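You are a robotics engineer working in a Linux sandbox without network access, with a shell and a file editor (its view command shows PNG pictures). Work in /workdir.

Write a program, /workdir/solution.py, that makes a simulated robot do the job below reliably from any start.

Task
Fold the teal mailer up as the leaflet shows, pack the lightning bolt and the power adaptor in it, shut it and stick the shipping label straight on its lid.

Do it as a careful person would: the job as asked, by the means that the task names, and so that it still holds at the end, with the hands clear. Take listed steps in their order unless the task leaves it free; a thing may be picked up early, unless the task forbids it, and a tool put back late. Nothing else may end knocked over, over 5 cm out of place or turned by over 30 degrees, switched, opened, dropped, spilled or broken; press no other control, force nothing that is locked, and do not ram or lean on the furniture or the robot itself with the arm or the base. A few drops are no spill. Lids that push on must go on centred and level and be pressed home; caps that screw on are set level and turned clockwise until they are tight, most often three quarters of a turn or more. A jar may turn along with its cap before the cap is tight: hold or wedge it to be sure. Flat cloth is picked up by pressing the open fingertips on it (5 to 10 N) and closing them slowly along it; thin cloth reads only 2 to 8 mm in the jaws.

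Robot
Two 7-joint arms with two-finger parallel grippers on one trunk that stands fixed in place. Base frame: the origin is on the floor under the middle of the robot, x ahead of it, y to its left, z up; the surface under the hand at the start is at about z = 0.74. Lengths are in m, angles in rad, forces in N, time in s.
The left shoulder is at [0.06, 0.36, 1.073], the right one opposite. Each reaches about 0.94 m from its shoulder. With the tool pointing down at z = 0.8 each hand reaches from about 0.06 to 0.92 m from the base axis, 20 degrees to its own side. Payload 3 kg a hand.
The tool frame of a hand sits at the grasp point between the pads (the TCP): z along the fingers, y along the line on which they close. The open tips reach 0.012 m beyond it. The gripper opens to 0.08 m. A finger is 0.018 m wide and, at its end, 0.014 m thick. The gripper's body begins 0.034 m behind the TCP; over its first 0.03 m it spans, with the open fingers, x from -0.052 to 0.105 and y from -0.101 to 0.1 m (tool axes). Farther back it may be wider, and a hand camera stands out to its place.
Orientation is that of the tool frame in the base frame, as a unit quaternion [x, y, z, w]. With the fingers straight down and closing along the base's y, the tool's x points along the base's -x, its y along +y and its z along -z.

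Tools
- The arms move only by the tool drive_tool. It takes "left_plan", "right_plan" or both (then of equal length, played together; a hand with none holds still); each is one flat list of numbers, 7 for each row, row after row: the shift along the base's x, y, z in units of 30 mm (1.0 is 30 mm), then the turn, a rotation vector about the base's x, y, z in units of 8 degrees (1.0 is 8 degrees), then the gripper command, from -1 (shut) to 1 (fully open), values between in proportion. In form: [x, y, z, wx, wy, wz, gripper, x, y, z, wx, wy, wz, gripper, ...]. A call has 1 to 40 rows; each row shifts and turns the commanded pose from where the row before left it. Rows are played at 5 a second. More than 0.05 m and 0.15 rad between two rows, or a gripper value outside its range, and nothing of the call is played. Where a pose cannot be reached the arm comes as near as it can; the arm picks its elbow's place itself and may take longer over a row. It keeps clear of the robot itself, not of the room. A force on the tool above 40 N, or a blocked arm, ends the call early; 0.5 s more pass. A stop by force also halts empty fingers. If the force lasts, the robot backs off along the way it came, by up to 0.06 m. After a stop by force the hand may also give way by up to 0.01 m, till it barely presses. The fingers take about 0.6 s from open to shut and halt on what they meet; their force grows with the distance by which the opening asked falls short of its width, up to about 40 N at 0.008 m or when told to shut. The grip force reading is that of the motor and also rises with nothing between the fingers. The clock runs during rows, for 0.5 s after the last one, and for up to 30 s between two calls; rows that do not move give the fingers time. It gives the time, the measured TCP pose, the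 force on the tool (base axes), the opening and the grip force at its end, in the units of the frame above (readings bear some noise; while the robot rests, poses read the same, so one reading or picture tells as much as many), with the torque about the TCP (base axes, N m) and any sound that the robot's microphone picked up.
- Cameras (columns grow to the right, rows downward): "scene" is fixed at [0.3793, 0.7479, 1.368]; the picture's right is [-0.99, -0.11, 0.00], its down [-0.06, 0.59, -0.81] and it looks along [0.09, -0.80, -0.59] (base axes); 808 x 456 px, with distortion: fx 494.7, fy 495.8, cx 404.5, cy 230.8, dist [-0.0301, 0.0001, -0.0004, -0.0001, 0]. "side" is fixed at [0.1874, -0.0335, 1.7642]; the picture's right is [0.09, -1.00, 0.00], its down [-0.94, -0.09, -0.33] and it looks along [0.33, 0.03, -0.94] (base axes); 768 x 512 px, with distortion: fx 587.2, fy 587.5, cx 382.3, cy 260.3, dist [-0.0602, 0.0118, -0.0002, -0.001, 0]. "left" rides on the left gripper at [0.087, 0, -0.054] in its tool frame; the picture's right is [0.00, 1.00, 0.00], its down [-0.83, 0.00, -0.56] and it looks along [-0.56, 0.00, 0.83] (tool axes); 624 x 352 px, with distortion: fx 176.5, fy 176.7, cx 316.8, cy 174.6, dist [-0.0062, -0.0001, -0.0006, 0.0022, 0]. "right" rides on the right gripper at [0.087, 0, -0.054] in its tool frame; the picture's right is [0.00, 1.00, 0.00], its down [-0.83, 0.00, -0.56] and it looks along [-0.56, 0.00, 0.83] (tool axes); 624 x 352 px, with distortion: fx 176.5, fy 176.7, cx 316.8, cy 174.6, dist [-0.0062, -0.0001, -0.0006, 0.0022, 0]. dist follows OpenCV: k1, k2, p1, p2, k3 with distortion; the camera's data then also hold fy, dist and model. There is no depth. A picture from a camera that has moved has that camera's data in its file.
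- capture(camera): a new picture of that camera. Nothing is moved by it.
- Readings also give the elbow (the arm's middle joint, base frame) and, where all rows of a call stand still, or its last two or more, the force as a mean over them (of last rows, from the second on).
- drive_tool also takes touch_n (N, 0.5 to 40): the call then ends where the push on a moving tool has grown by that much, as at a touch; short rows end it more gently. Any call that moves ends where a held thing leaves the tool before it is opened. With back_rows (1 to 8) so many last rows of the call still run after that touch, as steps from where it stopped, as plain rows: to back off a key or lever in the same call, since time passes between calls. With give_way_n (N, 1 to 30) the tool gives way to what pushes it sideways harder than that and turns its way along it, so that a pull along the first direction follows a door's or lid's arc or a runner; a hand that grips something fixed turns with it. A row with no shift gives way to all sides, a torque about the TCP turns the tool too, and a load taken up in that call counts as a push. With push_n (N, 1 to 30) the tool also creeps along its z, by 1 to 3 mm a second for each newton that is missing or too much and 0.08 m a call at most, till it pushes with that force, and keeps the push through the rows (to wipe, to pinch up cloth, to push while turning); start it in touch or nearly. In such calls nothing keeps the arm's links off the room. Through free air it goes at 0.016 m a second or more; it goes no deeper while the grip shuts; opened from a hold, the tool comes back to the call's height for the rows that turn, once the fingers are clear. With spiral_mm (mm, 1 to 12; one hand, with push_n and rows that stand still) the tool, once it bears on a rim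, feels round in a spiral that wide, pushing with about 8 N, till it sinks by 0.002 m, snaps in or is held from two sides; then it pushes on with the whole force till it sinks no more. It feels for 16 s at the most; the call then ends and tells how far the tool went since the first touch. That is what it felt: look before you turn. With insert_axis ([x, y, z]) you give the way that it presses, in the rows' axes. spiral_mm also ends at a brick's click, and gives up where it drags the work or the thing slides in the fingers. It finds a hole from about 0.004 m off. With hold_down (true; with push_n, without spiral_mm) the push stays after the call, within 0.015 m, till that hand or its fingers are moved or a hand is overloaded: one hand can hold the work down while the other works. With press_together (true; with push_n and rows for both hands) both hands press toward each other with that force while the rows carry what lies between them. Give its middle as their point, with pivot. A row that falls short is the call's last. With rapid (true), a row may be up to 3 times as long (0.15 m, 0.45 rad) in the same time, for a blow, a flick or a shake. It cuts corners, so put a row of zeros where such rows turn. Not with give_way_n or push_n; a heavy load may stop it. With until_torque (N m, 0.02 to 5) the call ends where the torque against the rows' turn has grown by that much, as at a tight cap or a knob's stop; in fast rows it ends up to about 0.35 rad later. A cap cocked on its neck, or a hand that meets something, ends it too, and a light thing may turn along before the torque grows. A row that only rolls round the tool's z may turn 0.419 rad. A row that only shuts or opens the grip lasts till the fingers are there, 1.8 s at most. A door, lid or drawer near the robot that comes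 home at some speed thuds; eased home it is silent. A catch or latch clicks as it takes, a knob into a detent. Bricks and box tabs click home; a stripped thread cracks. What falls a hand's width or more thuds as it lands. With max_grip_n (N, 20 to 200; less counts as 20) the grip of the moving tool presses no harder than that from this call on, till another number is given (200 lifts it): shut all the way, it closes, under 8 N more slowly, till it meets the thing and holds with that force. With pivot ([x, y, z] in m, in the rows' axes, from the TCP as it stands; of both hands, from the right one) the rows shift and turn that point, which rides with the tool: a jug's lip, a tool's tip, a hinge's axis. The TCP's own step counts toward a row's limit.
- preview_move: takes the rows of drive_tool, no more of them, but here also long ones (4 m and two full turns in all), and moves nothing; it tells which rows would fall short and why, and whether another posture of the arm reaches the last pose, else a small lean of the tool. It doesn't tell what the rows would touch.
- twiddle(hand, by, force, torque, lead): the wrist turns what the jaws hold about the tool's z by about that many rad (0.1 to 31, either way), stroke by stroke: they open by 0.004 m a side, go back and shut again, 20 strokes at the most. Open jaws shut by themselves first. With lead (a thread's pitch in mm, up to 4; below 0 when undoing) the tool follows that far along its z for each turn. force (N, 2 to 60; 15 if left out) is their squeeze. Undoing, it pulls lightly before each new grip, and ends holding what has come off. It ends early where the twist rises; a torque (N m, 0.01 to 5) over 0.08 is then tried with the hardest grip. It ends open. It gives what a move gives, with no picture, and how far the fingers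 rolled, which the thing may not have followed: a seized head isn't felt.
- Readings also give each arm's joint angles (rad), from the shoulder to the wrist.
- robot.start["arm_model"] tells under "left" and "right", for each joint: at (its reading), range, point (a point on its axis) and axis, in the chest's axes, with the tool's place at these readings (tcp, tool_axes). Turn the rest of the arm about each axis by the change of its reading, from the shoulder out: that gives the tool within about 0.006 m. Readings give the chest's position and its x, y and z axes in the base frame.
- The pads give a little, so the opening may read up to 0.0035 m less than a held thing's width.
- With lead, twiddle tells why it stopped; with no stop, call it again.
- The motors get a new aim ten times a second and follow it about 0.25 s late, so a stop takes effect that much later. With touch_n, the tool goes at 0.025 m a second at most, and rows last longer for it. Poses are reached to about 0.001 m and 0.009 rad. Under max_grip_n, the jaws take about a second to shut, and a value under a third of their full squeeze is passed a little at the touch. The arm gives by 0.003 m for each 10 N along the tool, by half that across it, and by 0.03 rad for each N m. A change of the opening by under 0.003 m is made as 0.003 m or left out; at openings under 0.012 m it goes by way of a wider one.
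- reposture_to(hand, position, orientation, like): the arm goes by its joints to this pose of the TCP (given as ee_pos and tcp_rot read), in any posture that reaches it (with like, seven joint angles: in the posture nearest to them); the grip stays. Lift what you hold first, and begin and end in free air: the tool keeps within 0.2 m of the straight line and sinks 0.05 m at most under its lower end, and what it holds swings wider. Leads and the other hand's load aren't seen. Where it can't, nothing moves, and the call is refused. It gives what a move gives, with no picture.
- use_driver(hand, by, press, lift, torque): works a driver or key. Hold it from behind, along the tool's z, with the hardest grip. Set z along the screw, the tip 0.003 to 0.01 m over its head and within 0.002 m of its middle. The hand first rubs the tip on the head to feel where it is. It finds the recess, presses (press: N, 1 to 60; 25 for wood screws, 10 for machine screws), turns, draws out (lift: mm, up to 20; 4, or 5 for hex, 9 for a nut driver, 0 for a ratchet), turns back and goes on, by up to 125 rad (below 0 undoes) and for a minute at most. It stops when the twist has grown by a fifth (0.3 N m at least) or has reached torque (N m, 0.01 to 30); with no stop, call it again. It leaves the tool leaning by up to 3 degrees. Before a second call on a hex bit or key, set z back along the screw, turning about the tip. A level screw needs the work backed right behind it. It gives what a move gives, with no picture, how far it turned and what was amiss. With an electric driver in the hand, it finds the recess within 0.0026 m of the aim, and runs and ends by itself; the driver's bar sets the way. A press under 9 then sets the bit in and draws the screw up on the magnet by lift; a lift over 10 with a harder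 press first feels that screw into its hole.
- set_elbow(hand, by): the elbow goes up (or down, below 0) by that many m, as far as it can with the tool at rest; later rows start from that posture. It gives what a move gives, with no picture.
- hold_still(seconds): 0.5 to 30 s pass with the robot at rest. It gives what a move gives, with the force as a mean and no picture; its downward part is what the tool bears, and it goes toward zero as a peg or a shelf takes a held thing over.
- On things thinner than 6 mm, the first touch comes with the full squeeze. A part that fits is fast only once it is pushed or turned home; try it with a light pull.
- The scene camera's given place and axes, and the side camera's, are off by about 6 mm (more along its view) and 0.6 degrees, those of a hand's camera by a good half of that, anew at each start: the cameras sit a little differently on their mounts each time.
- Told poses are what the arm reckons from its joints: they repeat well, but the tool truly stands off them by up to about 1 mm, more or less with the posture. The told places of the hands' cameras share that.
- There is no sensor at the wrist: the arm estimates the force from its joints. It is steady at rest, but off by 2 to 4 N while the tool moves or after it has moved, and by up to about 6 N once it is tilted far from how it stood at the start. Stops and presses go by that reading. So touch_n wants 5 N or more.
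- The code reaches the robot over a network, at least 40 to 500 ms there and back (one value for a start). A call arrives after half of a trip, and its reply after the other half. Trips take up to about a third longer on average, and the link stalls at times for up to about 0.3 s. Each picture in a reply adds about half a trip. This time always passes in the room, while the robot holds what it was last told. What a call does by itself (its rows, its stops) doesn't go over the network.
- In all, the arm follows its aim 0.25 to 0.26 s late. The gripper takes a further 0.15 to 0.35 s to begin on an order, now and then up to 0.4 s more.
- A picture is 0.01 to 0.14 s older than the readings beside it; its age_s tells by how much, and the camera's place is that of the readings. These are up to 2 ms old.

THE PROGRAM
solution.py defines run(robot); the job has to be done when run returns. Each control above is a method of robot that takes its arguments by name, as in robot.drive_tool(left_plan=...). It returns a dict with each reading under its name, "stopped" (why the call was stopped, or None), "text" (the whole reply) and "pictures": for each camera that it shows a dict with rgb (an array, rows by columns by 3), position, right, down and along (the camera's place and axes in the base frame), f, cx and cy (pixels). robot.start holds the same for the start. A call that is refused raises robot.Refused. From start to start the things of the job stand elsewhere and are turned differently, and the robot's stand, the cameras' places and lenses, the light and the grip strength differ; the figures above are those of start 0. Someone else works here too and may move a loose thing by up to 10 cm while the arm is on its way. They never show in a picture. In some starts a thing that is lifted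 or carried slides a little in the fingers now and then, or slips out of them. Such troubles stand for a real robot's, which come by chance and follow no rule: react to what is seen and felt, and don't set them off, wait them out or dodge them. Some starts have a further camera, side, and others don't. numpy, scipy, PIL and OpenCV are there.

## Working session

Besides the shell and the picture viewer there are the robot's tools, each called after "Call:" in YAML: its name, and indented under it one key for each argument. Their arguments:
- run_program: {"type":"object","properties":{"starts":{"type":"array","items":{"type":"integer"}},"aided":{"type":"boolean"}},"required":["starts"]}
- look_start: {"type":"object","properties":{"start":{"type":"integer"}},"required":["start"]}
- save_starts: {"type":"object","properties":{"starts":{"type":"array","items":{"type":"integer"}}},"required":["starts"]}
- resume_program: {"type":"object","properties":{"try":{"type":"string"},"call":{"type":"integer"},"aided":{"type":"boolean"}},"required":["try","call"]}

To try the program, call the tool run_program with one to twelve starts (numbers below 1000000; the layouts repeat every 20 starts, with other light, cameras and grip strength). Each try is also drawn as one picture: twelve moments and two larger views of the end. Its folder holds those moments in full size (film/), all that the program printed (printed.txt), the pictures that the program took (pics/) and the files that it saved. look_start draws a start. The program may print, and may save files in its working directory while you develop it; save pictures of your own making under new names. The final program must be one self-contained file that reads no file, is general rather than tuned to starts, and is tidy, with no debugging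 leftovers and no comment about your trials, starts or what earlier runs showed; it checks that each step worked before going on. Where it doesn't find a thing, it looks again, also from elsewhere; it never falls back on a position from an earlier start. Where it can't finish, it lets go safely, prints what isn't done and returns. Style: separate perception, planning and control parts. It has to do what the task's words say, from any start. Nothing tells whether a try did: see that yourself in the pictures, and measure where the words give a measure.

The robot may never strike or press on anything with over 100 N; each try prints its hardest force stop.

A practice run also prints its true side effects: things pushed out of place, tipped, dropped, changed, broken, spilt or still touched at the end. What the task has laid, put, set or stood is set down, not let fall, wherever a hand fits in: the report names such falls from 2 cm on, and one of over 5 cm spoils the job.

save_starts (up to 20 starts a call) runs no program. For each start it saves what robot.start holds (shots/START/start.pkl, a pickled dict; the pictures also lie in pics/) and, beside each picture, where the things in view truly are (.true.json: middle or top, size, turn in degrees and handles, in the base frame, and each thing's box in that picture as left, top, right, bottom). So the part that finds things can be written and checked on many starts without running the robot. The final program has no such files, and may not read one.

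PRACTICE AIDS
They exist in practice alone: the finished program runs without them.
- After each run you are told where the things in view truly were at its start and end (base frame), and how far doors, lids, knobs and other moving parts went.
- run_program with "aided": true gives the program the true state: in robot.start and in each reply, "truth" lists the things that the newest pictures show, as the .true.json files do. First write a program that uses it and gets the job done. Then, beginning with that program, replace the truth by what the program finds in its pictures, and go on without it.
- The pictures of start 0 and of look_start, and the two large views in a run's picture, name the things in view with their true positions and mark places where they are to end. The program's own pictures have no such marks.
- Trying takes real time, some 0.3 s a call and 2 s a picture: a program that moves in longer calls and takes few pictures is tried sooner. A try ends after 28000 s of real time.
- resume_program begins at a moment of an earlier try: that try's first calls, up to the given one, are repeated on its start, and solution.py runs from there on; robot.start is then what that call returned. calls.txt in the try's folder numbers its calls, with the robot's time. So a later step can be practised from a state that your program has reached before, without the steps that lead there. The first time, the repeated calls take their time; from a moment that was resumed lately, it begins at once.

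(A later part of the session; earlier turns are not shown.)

```bash
cd /workdir; cat src/plan.py
```

```text
# ======================================================================================
# Planning: the poses of each step, in the frame of the thing that is worked on.
# A frame's side names the hand on its +x side.
# ======================================================================================

CARRY = 260.0     # how high the sheet's floor hangs while its back crease is begun
SLOPE = -16.0     # how that floor slopes
HANGING = 34.0    # the front crease's angle under the sheet's weight
HELD = 85.0       # the front wall's angle in the hand that holds the box by it
STANDING = 89.0   # the back wall's angle once the sides hold it
NAIL = np.array([-HALF_FINGER, 0, TIP])   # the edge of the shut fingertips, away from the camera

# Rectangles (x0, x1, y0, y1) that the card and the hands need, lower than the goods are tall or than the feeder is.
SHEET = [(-227, 227, -58, 58), (-141, 141, -120, 120), (-135, 135, 120, 222), (-78, 78, 222, 285)]
FRONT_LOW = [(-95, 95, -200, -110)]
FRONT_TALL = [(-75, 130, -170, -90), (5, 50, -245, -90), (-65, 105, -205, -90)]
FLAPS = [(-230, 230, -85, 60), (-150, 150, -160, 200)]
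LEFT_LOW = [(-345, 230, -125, 135)]
RIGHT_LOW = [(-200, 345, -125, 135)]
RIGHT_TALL = [(-400, 400, -40, 20), (-330, 330, -125, 120), (-275, 275, -200, 220)]
BOX_TALL = [(-140, 140, -120, 120)]
INSIDE = [(-75, 75, -48, 48)]

Sites = namedtuple("Sites", "laying left right home")


def watch(side, over, out=185.0, height=330.0, lean=22.0):
    """Beside a point on the table, with the camera looking down and across."""
    return Place((*over[:2], TABLE), -90, side).pose((out, 0, height), 0, (lean, 0), 0, tip=(0, 0, 0))


def lookout(side, number=0):
    """High over the table, with the camera looking down and ahead."""
    x, y = ((390, 230), (520, 400), (580, 160))[number]
    return Pose(np.array([x, -side * y, TABLE + 350]), attitude(180), 0.0)


def stopover(side):
    """In free air and far from the arm's limits."""
    return Pose(np.array([560.0, -side * 330.0, TABLE + 350]), attitude(MIDDLE_HEADING[HAND[side]]), 0.0)


def aside(side, of):
    return Pose(np.array([420.0, of[1] - side * 480.0, TABLE + 340]), attitude(-side * 90), 0.0)


# ---- room to work

def grid(place, rectangles, pitch=15.0):
    """Points that cover rectangles of a frame."""
    def span(low, high):
        return np.linspace(low, high, 2 + int((high - low) / pitch))

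    return place.point([(x, y, 0) for x0, x1, y0, y1 in rectangles for x in span(x0, x1) for y in span(y0, y1)])


def outskirts(item, margin):
    x, y = np.array(item.size) / 2 + margin
    return -x, x, -y, y


def footprint(item, place, margin=0.0):
    return grid(place, [outskirts(item, margin)], 10.0)


def gap(points, zones):
    """The least distance from points to zones, each a frame and its rectangles."""
    return min(np.hypot(x - np.clip(x, x0, x1), y - np.clip(y, y0, y1)).min()
               for place, rectangles in zones for x, y in [place.local(points)[:, :2].T] for x0, x1, y0, y1 in rectangles)


def choose_sites(edge, label):
    """Where to work on the mailer: square to the robot, on the table, and just clear of the feeder."""
    def clear(x, rectangles):
        places = [Place((x, 10 + y, TABLE), -90) for y in sorted(range(-250, 290, 10), key=abs)]
        return max(places, key=lambda place: min(gap(feeder, [(place, rectangles)]), 12))

    feeder, x = grid(label, FEEDER), max(475, edge + 75)
    return Sites(clear(min(x, edge + 215), FLAPS), clear(x, FLAPS), clear(x, RIGHT_TALL), clear(x, BOX_TALL))


def room_for_front(sheet, label, edge):
    """The nearest place for the flat sheet at which a hand has room to get at its front edge."""
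    def rearmost(place):
        return grid(place, SHEET, 60)[:, 0].max()

    feeder = grid(label, FEEDER)
    for shift in sorted(((x, y, 0) for x in range(-60, 41, 10) for y in range(-200, 201, 10)), key=np.linalg.norm):
        place = Place(sheet.origin + shift, sheet.yaw)
        on_table = place.origin[0] >= min(sheet.origin[0], edge + 200) and rearmost(place) <= max(edge + 465, rearmost(sheet))
        if on_table and gap(feeder, [(place, FRONT_TALL + SHEET * any(shift))]) > 8:
            return place
    return sheet


def busy_zones(sites, sheet):
    """Where the goods must not lie."""
    return [(sheet, FRONT_LOW + SHEET), (sites.laying, FLAPS), (sites.left, LEFT_LOW), (sites.right, RIGHT_LOW)]


def waiting_places(item, zones, box):
    """Places for an item outside the zones, each with the points that have to be bare table; the roomiest and nearest first."""
    spots = sorted(((x, y, TABLE) for x in range(340, 800, 20) for y in range(100, 600, 20)),
                   key=lambda spot: np.linalg.norm(spot - box.point((-300, 170, 0))))
    places = [Place(spot, yaw) for spot in spots if gap(np.array([spot]), zones) > 25 for yaw in (0, -45, -90, 45)]
    for margin in (30, 20, 11):
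        yield from ((place, footprint(item, place, margin)) for place in places if gap(footprint(item, place), zones) > margin - 5)


# ---- the front and back walls

def sheet_hold(frame, z, pull=0.0):
    """One open finger on the sheet's floor."""
    lean = toward(100, 24)
    return frame.pose((0, 24 - pull, z), 100, lean, 40, corner(100, lean, -UP))


def edge_push(frame, y, z):
    """The shut fingertips against the front wall's free edge."""
    return frame.pose((28, y, z), -90, tip=NAIL)


def behind_front(frame, edge, angle):
    """The shut fingertips behind the front wall, whose free edge lay at y = `edge` and which now stands at `angle`.

    At low angles they rise faster than that edge does, or it would jam against them."""
    back = np.interp(angle, (50, 100), (0, 15))
    below = np.interp(angle, (20, 55, 90), (16, 7, 10))
    slope = max(angle, 90 - back)
    y = edge + WALL * (1 - cos(angle)) + below * cos(slope) - MID * sin(angle)
    return frame.pose((28, y, MID + WALL * sin(angle) - below * sin(slope)), -90, (0, -back), tip=NAIL)


def wall_pinch(frame, grasp, angle, width, radius=48.0):
    """The jaws astride the front wall, which stands at `angle`. A grasp is a place along the wall and a heading."""
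    point = (grasp[0], -HALF_DEPTH - radius * cos(angle), MID + radius * sin(angle))
    return frame.pose(point, grasp[1], (0, angle - 90), width, tip=(0, 0, 0))


def carry_path(start, grasp, angle, end):
    """Lifts the sheet by its front wall and swings it round to hang in the frame `end`."""
    first, last = wall_pinch(start, grasp, angle, 0), wall_pinch(end, grasp, HANGING, 0)
    turn = wrap(end.yaw - start.yaw)
    path = [first, shifted(first, 60 * UP)]
    for t in np.linspace(0, 1, 2 + int(abs(turn) / 10)):
        frame = Place(start.origin, start.yaw + turn * t, start.side)
        rot = wall_pinch(frame, grasp, angle + (HANGING - SLOPE - angle) * t, 0).rot
        path.append(Pose(np.array([*(first.pos + (last.pos - first.pos) * t)[:2], TABLE + 340 - 20 * t]), rot, 0.0))
    return path + [last]


def wing_pinch(frame, angle, width, out=0.0):
    """The jaws on a lid wing from the side, with the back crease at `angle`."""
    point = on_panel({"back": angle}, "lid", 116 + out, 193)
    return frame.pose(point, 270 + angle, (90, 0), width, tip=(0, 0, 0))


def flap_hold(frame, z):
    """Both open fingers on a side flap."""
    return frame.pose((203, 0, z), 0, width=80)


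def rear(frame, x, y, z, lean):
    return frame.pose((x, y, z), 90, (0, lean))


def wall_push(frame, way, angle, radius=48.0):
    """The shut fingertips on the outside of the back (way 1) or front (way -1) wall, which stands at `angle`."""
    lean = np.interp(angle, (90, 130), (30, 15)) if way > 0 else 0.0
    off = MID + HALF_FINGER * abs(sin(angle + lean))
    y = HALF_DEPTH + radius * cos(angle) + off * sin(angle)
    return frame.pose((30, way * y, MID + radius * sin(angle) - off * cos(angle)), way * 90, (0, way * lean))


# ---- the ears and the side walls

def wall_hold(frame, width, roll=0.0, edge=141.0):
    """The jaws astride the front wall near its -x end, with the box tipped by `roll` about the line x = -edge."""
    edge = np.array([-edge, 0, 0])
    point = np.array([-64, -HALF_DEPTH - 52 * cos(HELD), MID + 52 * sin(HELD)])
    tipped = spin([0, -roll, 0])
    rot = tipped @ spin([90 - HELD, 0, 0]) @ attitude(180, (-26, 0))
    return frame.pose(edge + tipped @ (point - edge), *heading_and_lean(rot), width, tip=(0, 0, 0))


def ear_push(frame, way, angle, heading, lean, wall, reach=40.0, z=38.0):
    """One open finger on the outside of the back (way 1) or front (way -1) ear, which stands at `angle`."""
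    outward = np.array([sin(angle), way * cos(angle), 0])
    along = np.array([cos(angle), -way * sin(angle), 0])
    hinge = np.array([EAR_X, way * (HALF_DEPTH + z * cos(wall)), z])
    facing = np.clip(-4 * outward @ attitude(heading, lean), -1, 1)
    tip = np.array([facing[0] * HALF_FINGER, way * (80 + FINGER) / 2 + facing[1] * FINGER / 2, TIP])
    return frame.pose(hinge + reach * along + MID * outward, heading, lean, 80, tip)


def back_ear_push(frame, angle, fixed):
    """The hand rolls and leans to get past the lid's wing. The ear pulls its wall in and then out, unless that is `fixed`."""
    keys = np.array([(0, -18, 37, -14, 84, 43), (15, -25, 36, -20, 90, 43), (30, -55, 26, -28, 93, 43),
                     (50, -75, 20, -30, 94, 43), (70, -90, 12, -29, 92, 43), (90, -100, 8, -26, 84, 42),
                     (115, -102, 2, -19, 74, 33), (150, -102, 0, -10, 64, 35)])
    heading, lean_x, lean_y, wall, reach = (np.interp(angle, keys[:, 0], column) for column in keys.T[1:])
    if not fixed:
        return ear_push(frame, 1, angle, heading, (lean_x, lean_y), wall, reach, z=36.0)
    lean_y = min(lean_y, -25) if angle > 50 else lean_y
    return ear_push(frame, 1, angle, heading, (lean_x, lean_y), 88, min(reach, 40), np.interp(angle, (50, 90), (36, 41)))


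def back_ear_pinch(frame, wall, width, lift=0.0):
    point = on_panel({"back": wall, "right back ear": 90}, "right back ear", EAR_X + 40, HALF_DEPTH + 44)
    return frame.pose(point + lift * UP, -90, (0, 70 - wall), width, tip=(0, 0, 0))


def unfolded_ear(frame, way):
    """Points on the back (way 1) or front (way -1) ear, if that has sprung back out."""
    return frame.point([(EAR_X + reach, way * HALF_DEPTH, z) for reach in (28, 34, 40) for z in (25, 35, 45)])


def ramp(frame, x, z, heading, lean):
    """The shut fingers as a ramp under the side flap."""
    return frame.pose((x, -8, z), heading, (lean, 0), 0, corner(heading, (lean, 0), (-1, 0, 0)))


def astride(frame, x, z, lean, width):
    """The jaws astride the side wall, placed by the end of the outer finger's pad."""
    return frame.pose((x, np.interp(lean, (8, 26), (4, -8)), z), -90, (lean, 0), width, (0, -width / 2, TIP))


def side_extremes(frame, fixed):
    """The poses of a side's making that ask the most of the arm."""
    return [*(ear_push(frame, -1, angle, 0, (0, 0), HELD) for angle in (-18, 146)),
            *(back_ear_push(frame, angle, fixed) for angle in (0, 30, 70, 150)),
            ramp(frame, 190, 48, 0, 35), ramp(frame, 97, 99, -90, 30),
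            astride(frame, 133, 38, 35, 60), astride(frame, 97, 24.5, 0, 15)]


# ---- the goods

def item_grasp(item, place, z, width):
    return place.pose((0, 0, z), item.heading, toward(item.heading, 6), width)


def over_item(item, place, z, width):
    """Higher up, the hand keeps farther ahead of things near its shoulder, or the elbow would fold shut."""
    return shifted(item_grasp(item, place, z, width), (max(0, 400 - place.origin[0]) * max(0, z - 30) / 90, 0, 0))


def handy(item, place):
    """An item looks the same turned half round; this is the way that suits the left wrist."""
    return place if abs(wrap(place.yaw + item.heading - 130)) <= 90 else Place(place.origin, place.yaw + 180)


# ---- the lid

def lid_angles(lid, **more):
    """The crease angles of a box whose lid stands at `lid` to the floor."""
    return {"back": STANDING, "lid": lid - STANDING, **{name.replace("_", " "): angle for name, angle in more.items()}}


def rim_press(frame, above, out=0.0):
    """One open finger on the front wall's top edge, toward its -x end."""
    return frame.pose((-50 - out, -HALF_DEPTH - 1, TOP_Z + above), 180, width=80, tip=(0, (80 + FINGER) / 2, TIP))


def tuck_pinch(frame, tuck, width, out=0.0, lid=92.0):
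    """The jaws on the tuck flap from the side."""
    point = on_panel(lid_angles(lid, tuck=tuck), "tuck", 66 + out, LID_END + 45)
    rot = spin([lid - 90 + tuck, 0, 0]) @ attitude(180, (np.interp(tuck, (70, 110), (80, 87)), 0))
    return frame.pose(point, *heading_and_lean(rot), width, tip=(0, 0, 0))


def wing_grasp(frame, wing, heading, width, back_off=0.0, lid=90.0):
    """The tip of the outer finger's pad on the outside of a lid wing."""
    point = on_panel(lid_angles(lid, right_wing=wing), "right wing", WING_X + 33, 187, -MID - back_off)
    return frame.pose(point, heading, toward(heading, 45), width, (-HALF_FINGER, -max(width, CARD) / 2, TIP))


def wing_cage(frame, x, front, gap=0.0):
    """From the side: one finger `gap` behind the lid, the other with its tip at `x`, and `front` before the lid."""
    width = front + MID + gap
    return frame.pose(on_panel(lid_angles(93), "lid", x, 194, front), 180, (80, 0), width, (0, -width / 2, TIP))


def corner_grasp(frame, stage, least, off=0.0):
    """From above, the jaws across the crease between lid and tuck flap. The stages fold both on from their `least` angles."""
    keys = np.array([(92, 67, 12, 45), (105, 69, 24, 44), (118, 72, 42, 42), (128, 80, 56, 40), (132, 90, 63, 40),
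                     (135, 100, 63, 40), (140, 113, 63, 40), (148, 114, 63, 39), (157, 114, 63, 37)])
    lid, tuck, on_lid, on_tuck = (np.interp(stage, range(len(keys)), column) for column in keys.T)
    angles = lid_angles(max(lid, least[0]), tuck=max(tuck, least[1]))
    back = on_panel(angles, "lid", 0, LID_END - on_lid, -MID - off)
    front = on_panel(angles, "tuck", 0, LID_END + on_tuck, -MID - off)
    chord = front - back
    return frame.pose((back + front) / 2, 0, (0, np.degrees(np.arctan2(chord[2], -chord[1]))), np.linalg.norm(chord))


def lid_push(frame, lid, lean, width):
    """The hind finger on the lid, with the other one ahead of it in the air."""
    point = on_panel(lid_angles(lid), "lid", 0, LID_END - 63, -MID)
    return frame.pose(point, 0, (0, lean), width, (0, -width / 2, TIP))


# ---- the label

LabelWays = namedtuple("LabelWays", "looking lifting peeling over laying leaving")


def label_ways(feeder, spot, heading):
    """The right hand's paths, all from the label's -y end, with the fingertips at (y, z).

    The lower finger lifts the free end before the jaws shut, which would otherwise crumple it."""
    def path(frame, width, *points):
        return [frame.pose((0, y, z), heading, (0, -50), width) for y, z in points]

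    return LabelWays(path(feeder, 26, (50, 200), (15, 120), (-18, 45)),
                     path(feeder, 26, (-38, 26), (-45, 10), (-28, -3.5), (-28, 4), (-24.5, 12)),
                     path(feeder, 0, (-20, 28), (-8, 53), (0, 78), (15, 120)),
                     path(spot, 0, (-8, 110), (-8, 62)),
                     path(spot, 0, (-8, 54), (-12, 48), (-19, 36), (-24, 24), (-26, 17)),
                     path(spot, 10, (-24, 21), (-44, 21), (-64, 25), (-70, 60)))


def label_dab(frame, x, y, z):
    """The shut fingertips on the label, with the wrist leaning out of the other hand's way."""
    return frame.pose((x, y, z), 90, (0, 24), 0, NAIL * (-1, 1, 1))


# ---- the arms' postures

ELBOW_OUT = np.array([-1.3, 1.35, 1.9, 2.4, -1.0, 1.3, -0.5])    # leaves room between the arms
ELBOW_UP = np.array([0.5, 0.2, 0.2, 2.3, 0.0, 0.8, -0.8])
ELBOW_WIDE = np.array([-0.9, 1.0, 2.0, 2.8, -1.7, 1.5, 0.5])     # lets the tool lean toward the trunk, close to it


class Reach:
    """One arm's kinematics, to choose a posture from which it can follow a path."""

    def __init__(self, start, hand):
        model = start["arm_model"][hand]
        chest = np.array(start["chest position"]) * 1000
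        self.hand = hand
        self.at = np.array(model["at"])
        self.low, self.high = np.array(model["range"]).T
        self.points = np.array(model["point"]) * 1000 + chest
        self.axes = np.array(model["axis"]) / np.linalg.norm(model["axis"], axis=1, keepdims=True)
        self.tcp = np.array(model["tcp"]) * 1000 + chest
        self.tool = np.array(model["tool_axes"]).T

    def forward(self, joints):
        """The tool's place and axes, each joint's place, and the Jacobian."""
        rot, shift, points, axes = np.eye(3), np.zeros(3), [], []
        for point, axis, angle in zip(self.points, self.axes, np.degrees(joints - self.at)):
            points.append(rot @ point + shift)
            axes.append(rot @ axis)
            turn = spin(axis * angle)
            rot, shift = rot @ turn, rot @ (point - turn @ point) + shift
        pos = rot @ self.tcp + shift
        return pos, rot @ self.tool, np.array(points), np.hstack([np.cross(axes, (pos - points) / 300), axes]).T

    def solve(self, pose, joints):
        """The joints nearest to the given ones that reach a pose, and their ease: below 0 if they miss it."""
        for _ in range(25):
            pos, rot, _, jacobian = self.forward(joints)
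            error = np.r_[(pose.pos - pos) / 300, Rotation.from_matrix(pose.rot @ rot.T).as_rotvec()]
            if np.abs(error).max() < 2e-3:
                room = np.clip(np.minimum(joints - self.low, self.high - joints) / 0.4, 0, 1)
                return joints, np.linalg.svd(jacobian * room, compute_uv=False)[-1]
            change = jacobian.T @ np.linalg.solve(jacobian @ jacobian.T + 1e-3 * np.eye(6), error)
            joints = np.clip(joints + change / max(1, np.abs(change).max() / 0.3), self.low, self.high)
        return joints, -np.abs(error).max()

    def unfolded(self, pose, joints):
        """A pose and its joints, moved out from the shoulder if the elbow is nearly folded shut there."""
        outward = (pose.pos - self.points[0]) * (1, 1, 0)
        for _ in range(8):
            if joints[3] > 2.7:
                pose = shifted(pose, outward * 15 / np.linalg.norm(outward))
                joints = self.solve(pose, joints)[0]
        return pose, joints

    def swivel(self, joints):
        """How far the elbow stands out from straight up, round the line from shoulder to wrist."""
        points = self.forward(joints)[2]
        line = (points[4] - points[0]) / np.linalg.norm(points[4] - points[0])
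        up, elbow = UP - line * line[2], points[3] - points[0]
        return np.degrees(np.arctan2(SIDE[self.hand] * elbow @ np.cross(line, up), elbow @ up))

    def follow(self, path, joints):
        """The joints at a path's end, and the least ease on the way. An elbow turned in or down counts against it."""
        least = np.inf
        for pose in stepped(self.hand, path, 50.0, 12.0):
            joints, ease = self.solve(pose, joints)
            least = min(least, ease - 0.01 * max(0, abs(self.swivel(joints) - 45) - 65))
            if least < -0.05:
                break
        return joints, least

    def postures(self, path, present, swivel=75.0):
        """Ratings and joints at a path's first pose, the best for following that path first."""
        scattered = np.random.default_rng(0).uniform(self.low, self.high, (60, 7)) * (0.8, 0.8, 0.8, 0, 0.8, 0.6, 0.8)
        rated = []
        for seed in (present, ELBOW_OUT, ELBOW_UP, ELBOW_WIDE, *(scattered + (0, 0, 0, 2.3, 0, 0, 0))):
            joints, ease = self.solve(path[0], seed)
            if ease > 0.05 and all(np.abs(joints - other).max() > 0.25 for _, other in rated):
                rating = min(self.follow(path, joints)[1], 0.2) - 0.001 * abs(self.swivel(joints) - swivel)
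                rated.append((rating + 0.03 * (seed is present), joints))
        return sorted(rated, key=lambda pair: -pair[0])
```

```bash
cd /workdir; sed -n 1,420p src/job.py
```

```text
# ======================================================================================
# Control: the job
# ======================================================================================

# A step is tried until `done` holds. `expect` gives the creases that it should leave.
Step = namedtuple("Step", "name act expect done")
ATTEMPTS = 7
SEEN = 0.55       # the least support for a fit to be trusted
GLIMPSED = 0.35   # the same where the thing is partly hidden
LOOSE = 12.0      # the least angle of the front wall at which a finger gets under it


def rolled(name):
    return {f"{name} {part}": 90.0 for part in ("front ear", "back ear", "outer", "top", "inner")}


class Job:
    def __init__(self, robot):
        self.arms = Arms(robot)
        self.eyes = Eyes(robot)
        self.troubles = (Trouble, robot.Refused)
        self.mailer = {"z": TABLE}   # its state, as last seen
        self.places = {}             # the goods and the label
        self.packed = set()
        self.locked = set()          # the sides whose tabs have clicked home
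        self.labelled = self.smoothed = False
        self.edge = self.left_end = self.sites = None
        self.attempt = 0

    @property
    def box(self):
        return place_of(self.mailer)

    def crease(self, name):
        return self.mailer.get(name, 0.0)

    def lid_angle(self):
        return self.crease("back") + self.crease("lid")

    # ---- looking

    def overview(self, number=0):
        self.arms.bring({hand: (lookout(side, number), self.arms.joints(hand)) for side, hand in HAND.items()})
        return self.eyes.views()

    def find(self, name, state, views=None):
        """Searches the whole table for a thing, from one lookout after another."""
        for number in range(3):
            views = views if views and number == 0 else self.overview(number)
            found = discover(SHAPES[name], state, views)
            dbg(self, f'find {name} {number}', est=(name, found))
            if found["support"] > (GLIMPSED if name == MAILER and not self.sites else SEEN):
                return toward_feeder(found, views) if name == LABEL else found
        raise Trouble(f"the {name} is nowhere to be seen")

    def locate(self, item, views=None):
        self.places[item.name] = place_of(self.find(item.name, {"z": TABLE}, views))

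    def survey(self):
        """Calibrates the cameras on the flat sheet, finds the things, and chooses where to work."""
        overview = self.overview()
        self.mailer = self.find(MAILER, {"z": TABLE}, overview)
        self.stand_back()
        views = overview + self.eyes.views()
        self.arms.go_both({hand: [watch(side, self.box.origin, 120, 140, 10)] for side, hand in HAND.items()})
        self.mailer = self.eyes.calibrate(self.mailer, views + self.eyes.views())
        dbg(self, f'calibrated {self.eyes.mounts}', est=(MAILER, self.mailer))
        if self.mailer["support"] < 0.8:
            raise Trouble("the views of the sheet do not agree")
        for item in ITEMS:
            self.locate(item, overview)
        self.places[LABEL] = place_of(self.find(LABEL, {"z": TABLE + FEEDER_HEIGHT}, overview))
        self.edge, self.left_end = table_edges(overview)
        self.sites = choose_sites(self.edge, self.places[LABEL])
        dbg(self, f'edge {self.edge} {self.left_end} sites {[site.origin[:2] for site in self.sites]}')

    def watching(self, hand):
        return watch(SIDE[hand], self.box.origin)

    def stand_back(self, left=ELBOW_OUT, right=ELBOW_OUT):
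        self.arms.bring({"left": (self.watching("left"), left), "right": (self.watching("right"), right)})

    def held_creases(self):
        """The creases that the locked sides hold. Both together also hold the front and back walls square."""
        held = {name: angle for side in self.locked for name, angle in rolled(HAND[side]).items()}
        return {**held, "front": 89.5, "back": 89.5} if len(self.locked) == 2 else held

    def look(self, expect=None):
        """Measures the mailer from both sides, and also from the front if its wings are in question."""
        held = self.held_creases()
        self.mailer.update(held)
        expect = {name: angle for name, angle in (expect or {}).items() if name not in held}
        springy = {"front": 3.0, "back": 3.0, "lid": 3.0, "tuck": 8.0} if self.crease("back") > 30 else {}
        spreads = {name: spread for name, spread in springy.items() if name not in held}
        spreads.update(ON_TABLE, **dict.fromkeys(expect, 20.0))
        self.stand_back()
        views = self.eyes.views()
        if "left wing" in expect or "right wing" in expect:
            views += self.overview()
        guesses = [{**self.mailer, **expect}] + [self.mailer] * bool(expect)
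        fit = best_fit(SHAPES[MAILER], guesses, spreads, views)
        dbg(self, 'look', est=(MAILER, fit))
        if fit["support"] < SEEN:
            self.mailer = self.find(MAILER, self.mailer)
            self.stand_back()
            fit = best_fit(SHAPES[MAILER], [self.mailer, {**self.mailer, **expect}], spreads, self.eyes.views())
        self.mailer = fit

    def has_moved(self, *hands):
        """A quick look at the mailer from where the hands are, which takes note if it is elsewhere."""
        fit = best_fit(SHAPES[MAILER], [self.mailer], ON_TABLE, self.eyes.views(*hands))
        dbg(self, 'confirm', est=(MAILER, fit))
        moved = np.linalg.norm(self.box.local(place_of(fit).origin)) > 12
        if moved:
            self.mailer = fit
        return moved

    def confirm(self):
        """A last look before the hands touch the mailer."""
        if self.has_moved():
            raise Trouble("the mailer has moved")

    # ---- making room

    def sheet_site(self):
        return room_for_front(self.box, self.places[LABEL], self.edge)

    def in_the_way(self):
        zones = busy_zones(self.sites, self.sheet_site())
        return [item for item in ITEMS if gap(footprint(item, self.places[item.name]), zones) < 4]

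    def clear_site(self):
        """Moves those of the goods aside that lie where the hands will need room."""
        for item in self.in_the_way():
            views, zones = self.overview(), busy_zones(self.sites, self.sheet_site()) + [(self.box, SHEET)]
            self.locate(item, views)
            own = [(self.places[item.name], [outskirts(item, 15)])]
            for goal, points in waiting_places(item, zones, self.sites.home):
                if points[:, 1].max() < self.left_end and all(gap(point[None], own) == 0 for point in points[~bare(points, views)]):
                    break
            else:
                raise Trouble(f"there is no room for the {item.name}")
            dbg(self, f'{item.name} to {goal.origin} {goal.yaw}')
            goal = handy(item, goal)
            with self.carrying(item, goal):
                self.put_down(item, goal)

    def slide_sheet(self):
        """Slides the flat sheet away from the feeder, under two open fingers. It lags behind them."""
        arms, frame, shift = self.arms, self.box, self.sheet_site().origin - self.box.origin
        hand = HAND[self.near_side()]
        start = Pose(frame.origin + (TIP + CARD + 1) * UP, attitude(-90 * SIDE[hand]), 80.0)
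        arms.go(hand, shifted(start, 110 * UP))
        self.confirm()
        arms.go(hand, shifted(start, 5 * UP))
        if not arms.touch(hand, -11 * UP):
            raise Trouble("the sheet is not under the hand")
        pressing = shifted(arms.told[hand], -1.5 * UP)
        arms.go(hand, 0.5, pressing, 1.5, shifted(pressing, 1.4 * shift))
        dbg(self, 'slid', hand)
        arms.let_up(hand)
        self.mailer.update(zip("xyz", frame.origin + shift))

    # ---- the front and back walls

    def near_side(self):
        """The side whose hand reaches the middle of the mailer best."""
        return 1 if self.box.origin[1] < 130 else -1

    def front_side(self):
        """The side on which the front wall lies."""
        return 1 if cos(self.box.yaw) > -0.05 else -1

    def drag_edge(self, frame, edge, floor, clearance):
        """Pushes the fingertips against the front edge, against the other hand's pull, and drags it up by friction.

        Returns whether they jammed, and the y at which the edge was felt."""
        arms, lifter, holder = self.arms, HAND[frame.side], HAND[-frame.side]

        def felt(hand):
            return (arms.force(hand) @ frame.axes)[1]

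        y, z, pull = edge + 2.5, floor + clearance, 4.0
        paths = {lifter: [15.0, edge_push(frame, edge - 5, 12), edge_push(frame, edge - 5, 4),
                          1.0, edge_push(frame, edge - 5, z), 0.8, edge_push(frame, y, z)],
                 holder: [3.0, sheet_hold(frame, floor + CARD + 1), 1.0, sheet_hold(frame, floor - 6, pull)]}
        for _ in range(6):
            if arms.move(paths, step=0.8):
                return True, max(edge, self.nail(frame)[1])
            dbg(self, 'in', lifter, holder)
            if -felt(lifter) > 10.5:
                break
            y += np.clip((12.5 + felt(lifter)) / 2, 0.8, 3.0)
            pull += np.clip((7 - felt(holder)) / 3, 0, 2)
            paths = {lifter: [edge_push(frame, y, z)], holder: [sheet_hold(frame, floor - 6, pull)]}
        edge = self.nail(frame)[1] + 1.0
        arc = [edge_push(frame, y + WALL * (1 - cos(angle)), z + WALL * sin(angle)) for angle in range(4, 49, 4)]
        return bool(arms.move({lifter: arc})), edge

    def nail(self, frame):
        """Where the edge of the fingertips that lift the front wall is."""
        return frame.local(self.arms.measured(HAND[frame.side]).pos) + attitude(-90) @ NAIL

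    def loosen_front(self, frame, edge):
        """Bends the front wall until it stays far enough up for a finger to get under it. Returns the y of its edge."""
        arms, lifter, holder = self.arms, HAND[frame.side], HAND[-frame.side]
        arms.go_both({holder: [sheet_hold(frame, 20, -30)], lifter: [edge_push(frame, -90, 7)]})
        if not arms.touch(lifter, -9 * UP):
            raise Trouble("the sheet is not under the hand")
        floor, clearance = self.nail(frame)[2] - CARD, 0.3
        arms.go(lifter, edge_push(frame, -90, 12), edge_push(frame, edge - 5, 12))
        arms.go(holder, sheet_hold(frame, 8))
        for _ in range(6):
            jammed, edge = self.drag_edge(frame, edge, floor, clearance)
            dbg(self, 'top', lifter, holder)
            arms.go(lifter, edge_push(frame, edge - 5, self.nail(frame)[2] + 2), step=15)
            guesses = [{**self.mailer, "front": angle} for angle in (3.0, 22.0)]
            fit = best_fit(SHAPES[MAILER], guesses, {"x": 4.0, "y": 4.0, "yaw": 1.5, "front": 8.0}, self.eyes.views())
            dbg(self, 'rest', est=(MAILER, fit))
            if fit["front"] > LOOSE:
                return edge
            arms.let_up(holder, 12)
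            clearance += 0.4 if jammed else -0.3
        raise Trouble("the front edge does not come up")

    def raise_front(self):
        """One hand holds the sheet down. The other gets under the front wall and bends it over."""
        arms, frame = self.arms, self.box.mirrored(self.front_side())
        lifter, holder, edge = HAND[frame.side], HAND[-frame.side], -HALF_DEPTH - WALL
        ways = {holder: [sheet_hold(frame, 220, -60), sheet_hold(frame, 120, -30)],
                lifter: [edge_push(frame, -125, 220), edge_push(frame, -100, 120)]}
        arms.ready({holder: [self.watching(holder), *ways[holder], sheet_hold(frame, 0)],
                    lifter: [self.watching(lifter), *ways[lifter], edge_push(frame, edge - 5, 0), behind_front(frame, edge, 110)]},
                   self.attempt // 2)
        arms.go_both(ways)
        self.confirm()
        if self.crease("front") < LOOSE:
            edge = self.loosen_front(frame, edge)
        else:
            arms.go_both({holder: [sheet_hold(frame, 8), 2.0, sheet_hold(frame, -3)], lifter: [edge_push(frame, edge - 5, 60)]})
        arms.go(lifter, edge_push(frame, edge - 5, 7), *[behind_front(frame, edge, angle) for angle in range(20, 111, 5)], step=15)
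        arms.wait(3)
        dbg(self, 'over', lifter, holder)
        arms.go(lifter, *[behind_front(frame, edge, angle) for angle in range(100, 54, -10)])
        arms.go_both({lifter: [shifted(arms.told[lifter], frame.axes @ (0, -10, 90)), edge_push(frame, -125, 220)],
                      holder: [sheet_hold(frame, 10), sheet_hold(frame, 140), sheet_hold(frame, 230, -60)]})

    def plan_carry(self):
        """The hand, grasp and first posture with the most ease to carry the sheet to its site."""
        options, wall = [], self.crease("front")
        for side, hand in HAND.items():
            frame = self.box.mirrored(side)
            hanging = Place((450, 20, TABLE + CARRY), -90, side, SLOPE)
            for cost, grasp in ((0, (60, 0)), (0.04, (60, 180)), (0.08, (-30, 0)), (0.12, (-30, 180))):
                path = [shifted(wall_pinch(frame, grasp, wall, 40, 130), 160 * UP), *carry_path(frame, grasp, wall, hanging)]
                joints, ease = self.arms.reach[hand].follow(path[::-1], ELBOW_WIDE - np.radians([0] * 6 + [grasp[1]]))
                options.append((min(ease, 0.2) - cost - 0.03 * (side != self.front_side()), frame, grasp, hanging, path, joints))
        return sorted(options, key=lambda option: -option[0])[self.attempt // 2][1:]

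    def begin_back(self):
        """Carries the sheet to its site, and bends its back crease while it hangs in the air."""
        arms, wall = self.arms, self.crease("front")
        frame, grasp, hanging, path, joints = self.plan_carry()
        carrier, bender = HAND[frame.side], HAND[-frame.side]
        dbg(self, f'carry {carrier} {grasp} {joints}')
        arms.bring({bender: (aside(-frame.side, hanging.origin), ELBOW_UP)})
        arms.bring({carrier: (path[0], joints)}, 0.1)
        arms.go(carrier, wall_pinch(frame, grasp, wall, 40, 130))
        self.confirm()
        arms.go(carrier, wall_pinch(frame, grasp, wall, 40))
        arms.pinch(carrier, "the front wall")
        try:
            arms.go(carrier, 8.0, path[2], 20.0, *path[3:], turn=4)
            dbg(self, 'carried', carrier)
            arms.swing_elbow(carrier, ELBOW_WIDE)
            dbg(self, 'swung', carrier)
            self.bend_back(hanging.mirrored(-frame.side))
        finally:
            self.lay_down(self.sites.laying.mirrored(frame.side), grasp)

    def bend_back(self, frame):
        arms, hand = self.arms, HAND[frame.side]
        arms.go(hand, shifted(wing_pinch(frame, 0, 80, 130), 100 * UP))
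        guess = {**self.mailer, **state_of(frame), "front": HANGING, "back": 0.0}
        fit = best_fit(SHAPES[MAILER], [guess], {**ON_TABLE, "z": 20.0, "pitch": 6.0, "roll": 6.0, "back": 5.0}, self.eyes.views(hand))
        dbg(self, f'hanging {place_of(fit).origin - frame.origin} {np.array([fit[k] for k in ("yaw", "pitch", "roll", "back")])} {fit["support"]:.2f}', hand, est=(MAILER, fit))
        if fit["support"] < SEEN:
            raise Trouble("the sheet does not hang as it should")
        frame = place_of(fit).mirrored(frame.side)
        arms.go(hand, shifted(wing_pinch(frame, 0, 80, 70), 30 * UP), wing_pinch(frame, 0, 80, 45), 15.0, wing_pinch(frame, 0, 80))
        arms.pinch(hand, "the lid's wing")
        arms.go(hand, *[wing_pinch(frame, angle, 0) for angle in range(5, 126, 5)])
        arms.wait(3)
        dbg(self, '125', 'left', 'right')
        arms.go(hand, *[wing_pinch(frame, angle, 0) for angle in range(120, 64, -5)])

    def lay_down(self, site, grasp):
        """Lays the hanging sheet on the table, once the other hand is out of the way."""
        arms, carrier, bender = self.arms, HAND[site.side], HAND[-site.side]
        arms.grip(bender, 50)
        clear = backed(arms.told[bender], 60)
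        arms.move({bender: [clear, shifted(backed(clear, 60), 40 * UP), aside(-site.side, site.origin)]})
        if arms.measured(carrier).width > 1.5:
            low, down = shifted(wall_pinch(site, grasp, 55, 0), (max(0, 450 - site.origin[0]), 0, 30)), wall_pinch(site, grasp, 68, 0)
            arms.move({carrier: [20.0, shifted(low, 140 * UP), low, 8.0, shifted(wall_pinch(site, grasp, 55, 0), 25 * UP)]})
            for _ in range(3):
                arms.move({carrier: [shifted(down, UP)] * 4}, step=8.0)
                arms.let_go(carrier, 60, 6 * down.rot[:, 2])
                guesses = [{**self.mailer, **state_of(site), "back": back} for back in (57.0, 0.0)]
                fit = best_fit(SHAPES[MAILER], guesses, ON_TABLE, self.eyes.views())
                dbg(self, 'released', est=(MAILER, fit))
                if site.local(place_of(fit).origin)[1] < 16:
                    break
            self.mailer.update(state_of(site))
        arms.grip(carrier, 60)
        arms.go(carrier, 12.0, backed(arms.told[carrier], 60), 45.0, wall_pinch(site, grasp, 88, 60, 220))
        dbg(self, 'laid', carrier, bender)

    def overfold_walls(self):
        """Bends the back and front walls far inward and dwells there, so that they spring back to about upright."""
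        arms, frame, other = self.arms, self.box, self.box.mirrored(-1)
        pusher, holder = "right", "left"
        clear = HALF_DEPTH + 229 * cos(min(self.crease("back"), 80)) + 65

        def push(way):
            arms.go(pusher, *[wall_push(frame, way, angle) for angle in range(90, 141, 5)],
                    2.0, wall_push(frame, way, 145), wall_push(frame, way, 148.5), step=12)
            arms.wait(3)
            dbg(self, 'over', 'left', 'right')
            arms.go(pusher, *[wall_push(frame, way, angle) for angle in range(140, 89, -10)])

        arms.go_both({holder: [flap_hold(other, 150)], pusher: [rear(frame, 190, clear, 260, 0)]})
        self.confirm()
        arms.go(holder, flap_hold(other, 8), 2.0, flap_hold(other, CARD + 1))
        arms.hold_down(holder)
        # The hand gets low before it meets the tuck flap, whose end would otherwise catch under the wrist.
        arms.go(pusher, rear(frame, 50, clear, 150, 0), rear(frame, 40, clear - 15, 85, 4),
                10.0, rear(frame, 30, clear - 29, 56, 6), rear(frame, 30, 170, 50, 16),
                12.0, rear(frame, 30, 110, 50, 28), rear(frame, 30, 80, 50, 30))
        push(1)
        arms.go(pusher, rear(frame, 30, 115, 55, 25), rear(frame, 30, 165, 110, 0), rear(frame, 60, 160, 270, 0),
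                frame.pose((120, 0, 270), 0), frame.pose((60, -110, 230), -90), frame.pose((30, -110, 120), -90),
                frame.pose((30, -110, 46), -90))
        push(-1)
        arms.go(pusher, frame.pose((30, -110, 46), -90), frame.pose((30, -120, 140), -90), frame.pose((150, -80, 260), -45))
        arms.let_up(holder)

    # ---- the sides

    def take_front_wall(self, frame):
        arms, holder, there = self.arms, HAND[-frame.side], wall_hold(frame, 36)
        arms.go(holder, shifted(backed(there, 90), frame.axes @ (-60, 0, 60)), shifted(backed(there, 90), frame.axes @ (0, -10, 0)))
        self.confirm()
        arms.go(holder, 20.0, backed(there, 35), there)
        arms.pinch(holder, "the front wall")
        dbg(self, 'holding', holder)

    def drag(self, site, side):
        """Draws the box to a site by its front wall, which the hand opposite `side` holds."""
        frame, goal = self.box.mirrored(side), site.mirrored(side)
        self.arms.go_both({HAND[side]: [watch(side, site.origin, 230)], HAND[-side]: [wall_hold(frame, 0)]})
        self.arms.go(HAND[-side], wall_hold(goal, 0), step=12, turn=3)
        self.mailer.update(state_of(site))
        return goal

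    def leave_front_wall(self, frame):
        arms, holder = self.arms, HAND[-frame.side]
        arms.let_go(holder, 30, -4 * UP)
        there = arms.told[holder]
        arms.go(holder, backed(there, 45), shifted(there, frame.axes @ (-60, -20, 90)), shifted(there, frame.axes @ (-150, 10, 170)))

    def fold_ears(self, frame, fixed):
        """Turns one side's ears in. The walls are `fixed` once the other side is rolled."""
        arms, hand = self.arms, HAND[frame.side]
        out = frame.axes @ (1, 0, 0)

        def front(angle):
            return ear_push(frame, -1, angle, 0, (0, 0), 88 if fixed else HELD)

        def back(angle):
            return back_ear_push(frame, angle, fixed)

        arms.go(hand, shifted(front(-18), 90 * UP + 40 * out), shifted(front(-18), 50 * UP), front(-18),
                15.0, *map(front, range(-10, 147, 12)))
        arms.wait(3)
        dbg(self, 'dwell', hand)
        start = shifted(back(0), frame.axes @ (3, 14, 0))
        arms.go(hand, *map(front, range(130, 69, -20)), frame.pose((175, -60, 110), 0, width=80),
                shifted(start, 50 * out + 50 * UP), shifted(start, 25 * out), start, 15.0, *map(back, range(0, 151, 10)))
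        arms.wait(3)
        dbg(self, 'dwell', hand)
        arms.go(hand, *map(back, range(135, 74, -15)), shifted(back(75), 40 * UP + 10 * out))
        if fixed:
            arms.go(hand, frame.pose((220, -20, 130), -90))
            return
        arms.go(hand, back_ear_pinch(frame, 68, 40, 45), back_ear_pinch(frame, 68, 40))
        arms.pinch(hand, "the back ear")
        arms.go(hand, *[back_ear_pinch(frame, wall, 0) for wall in range(72, 97, 3)])
        arms.grip(hand, 30)
        arms.go(hand, back_ear_pinch(frame, 86, 30), back_ear_pinch(frame, 86, 30, 50),
                shifted(back_ear_pinch(frame, 80, 0, 70), 120 * out))

    def check_ears(self, frame):
        hand = HAND[frame.side]
        self.arms.go(hand, ramp(frame, 270, 140, 0, 35))
        view, = self.eyes.views(hand)
        dbg(self, f'ears {[view.shows("teal", unfolded_ear(frame, way)).mean().round(1) for way in (-1, 1)]}', hand)
        if any(view.shows("teal", unfolded_ear(frame, way)).mean() > 0.7 for way in (-1, 1)):
            raise Trouble("an ear has not stayed in")

    def roll_side(self, frame, fixed):
        """Tips the box to get under a side flap, rolls that over the ears and presses its tabs home."""
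        arms, worker, holder = self.arms, HAND[frame.side], HAND[-frame.side]
        tipping = [wall_hold(frame, 0, roll, 95 if fixed else 141) for roll in np.linspace(0, 20 if fixed else 17, 7)]
        arms.go(worker, ramp(frame, 270, 140, 0, 35))
        arms.go(holder, *tipping)
        arms.go(worker, ramp(frame, 240, 60, 0, 35), ramp(frame, 190, 48, 0, 35), step=20)
        arms.go(holder, *tipping[::-1])
        raising = (175, 70, 0, 33), (160, 91, -30, 30), (139, 103, -70, 25), (119, 106, -90, 25), (97, 99, -90, 30)
```

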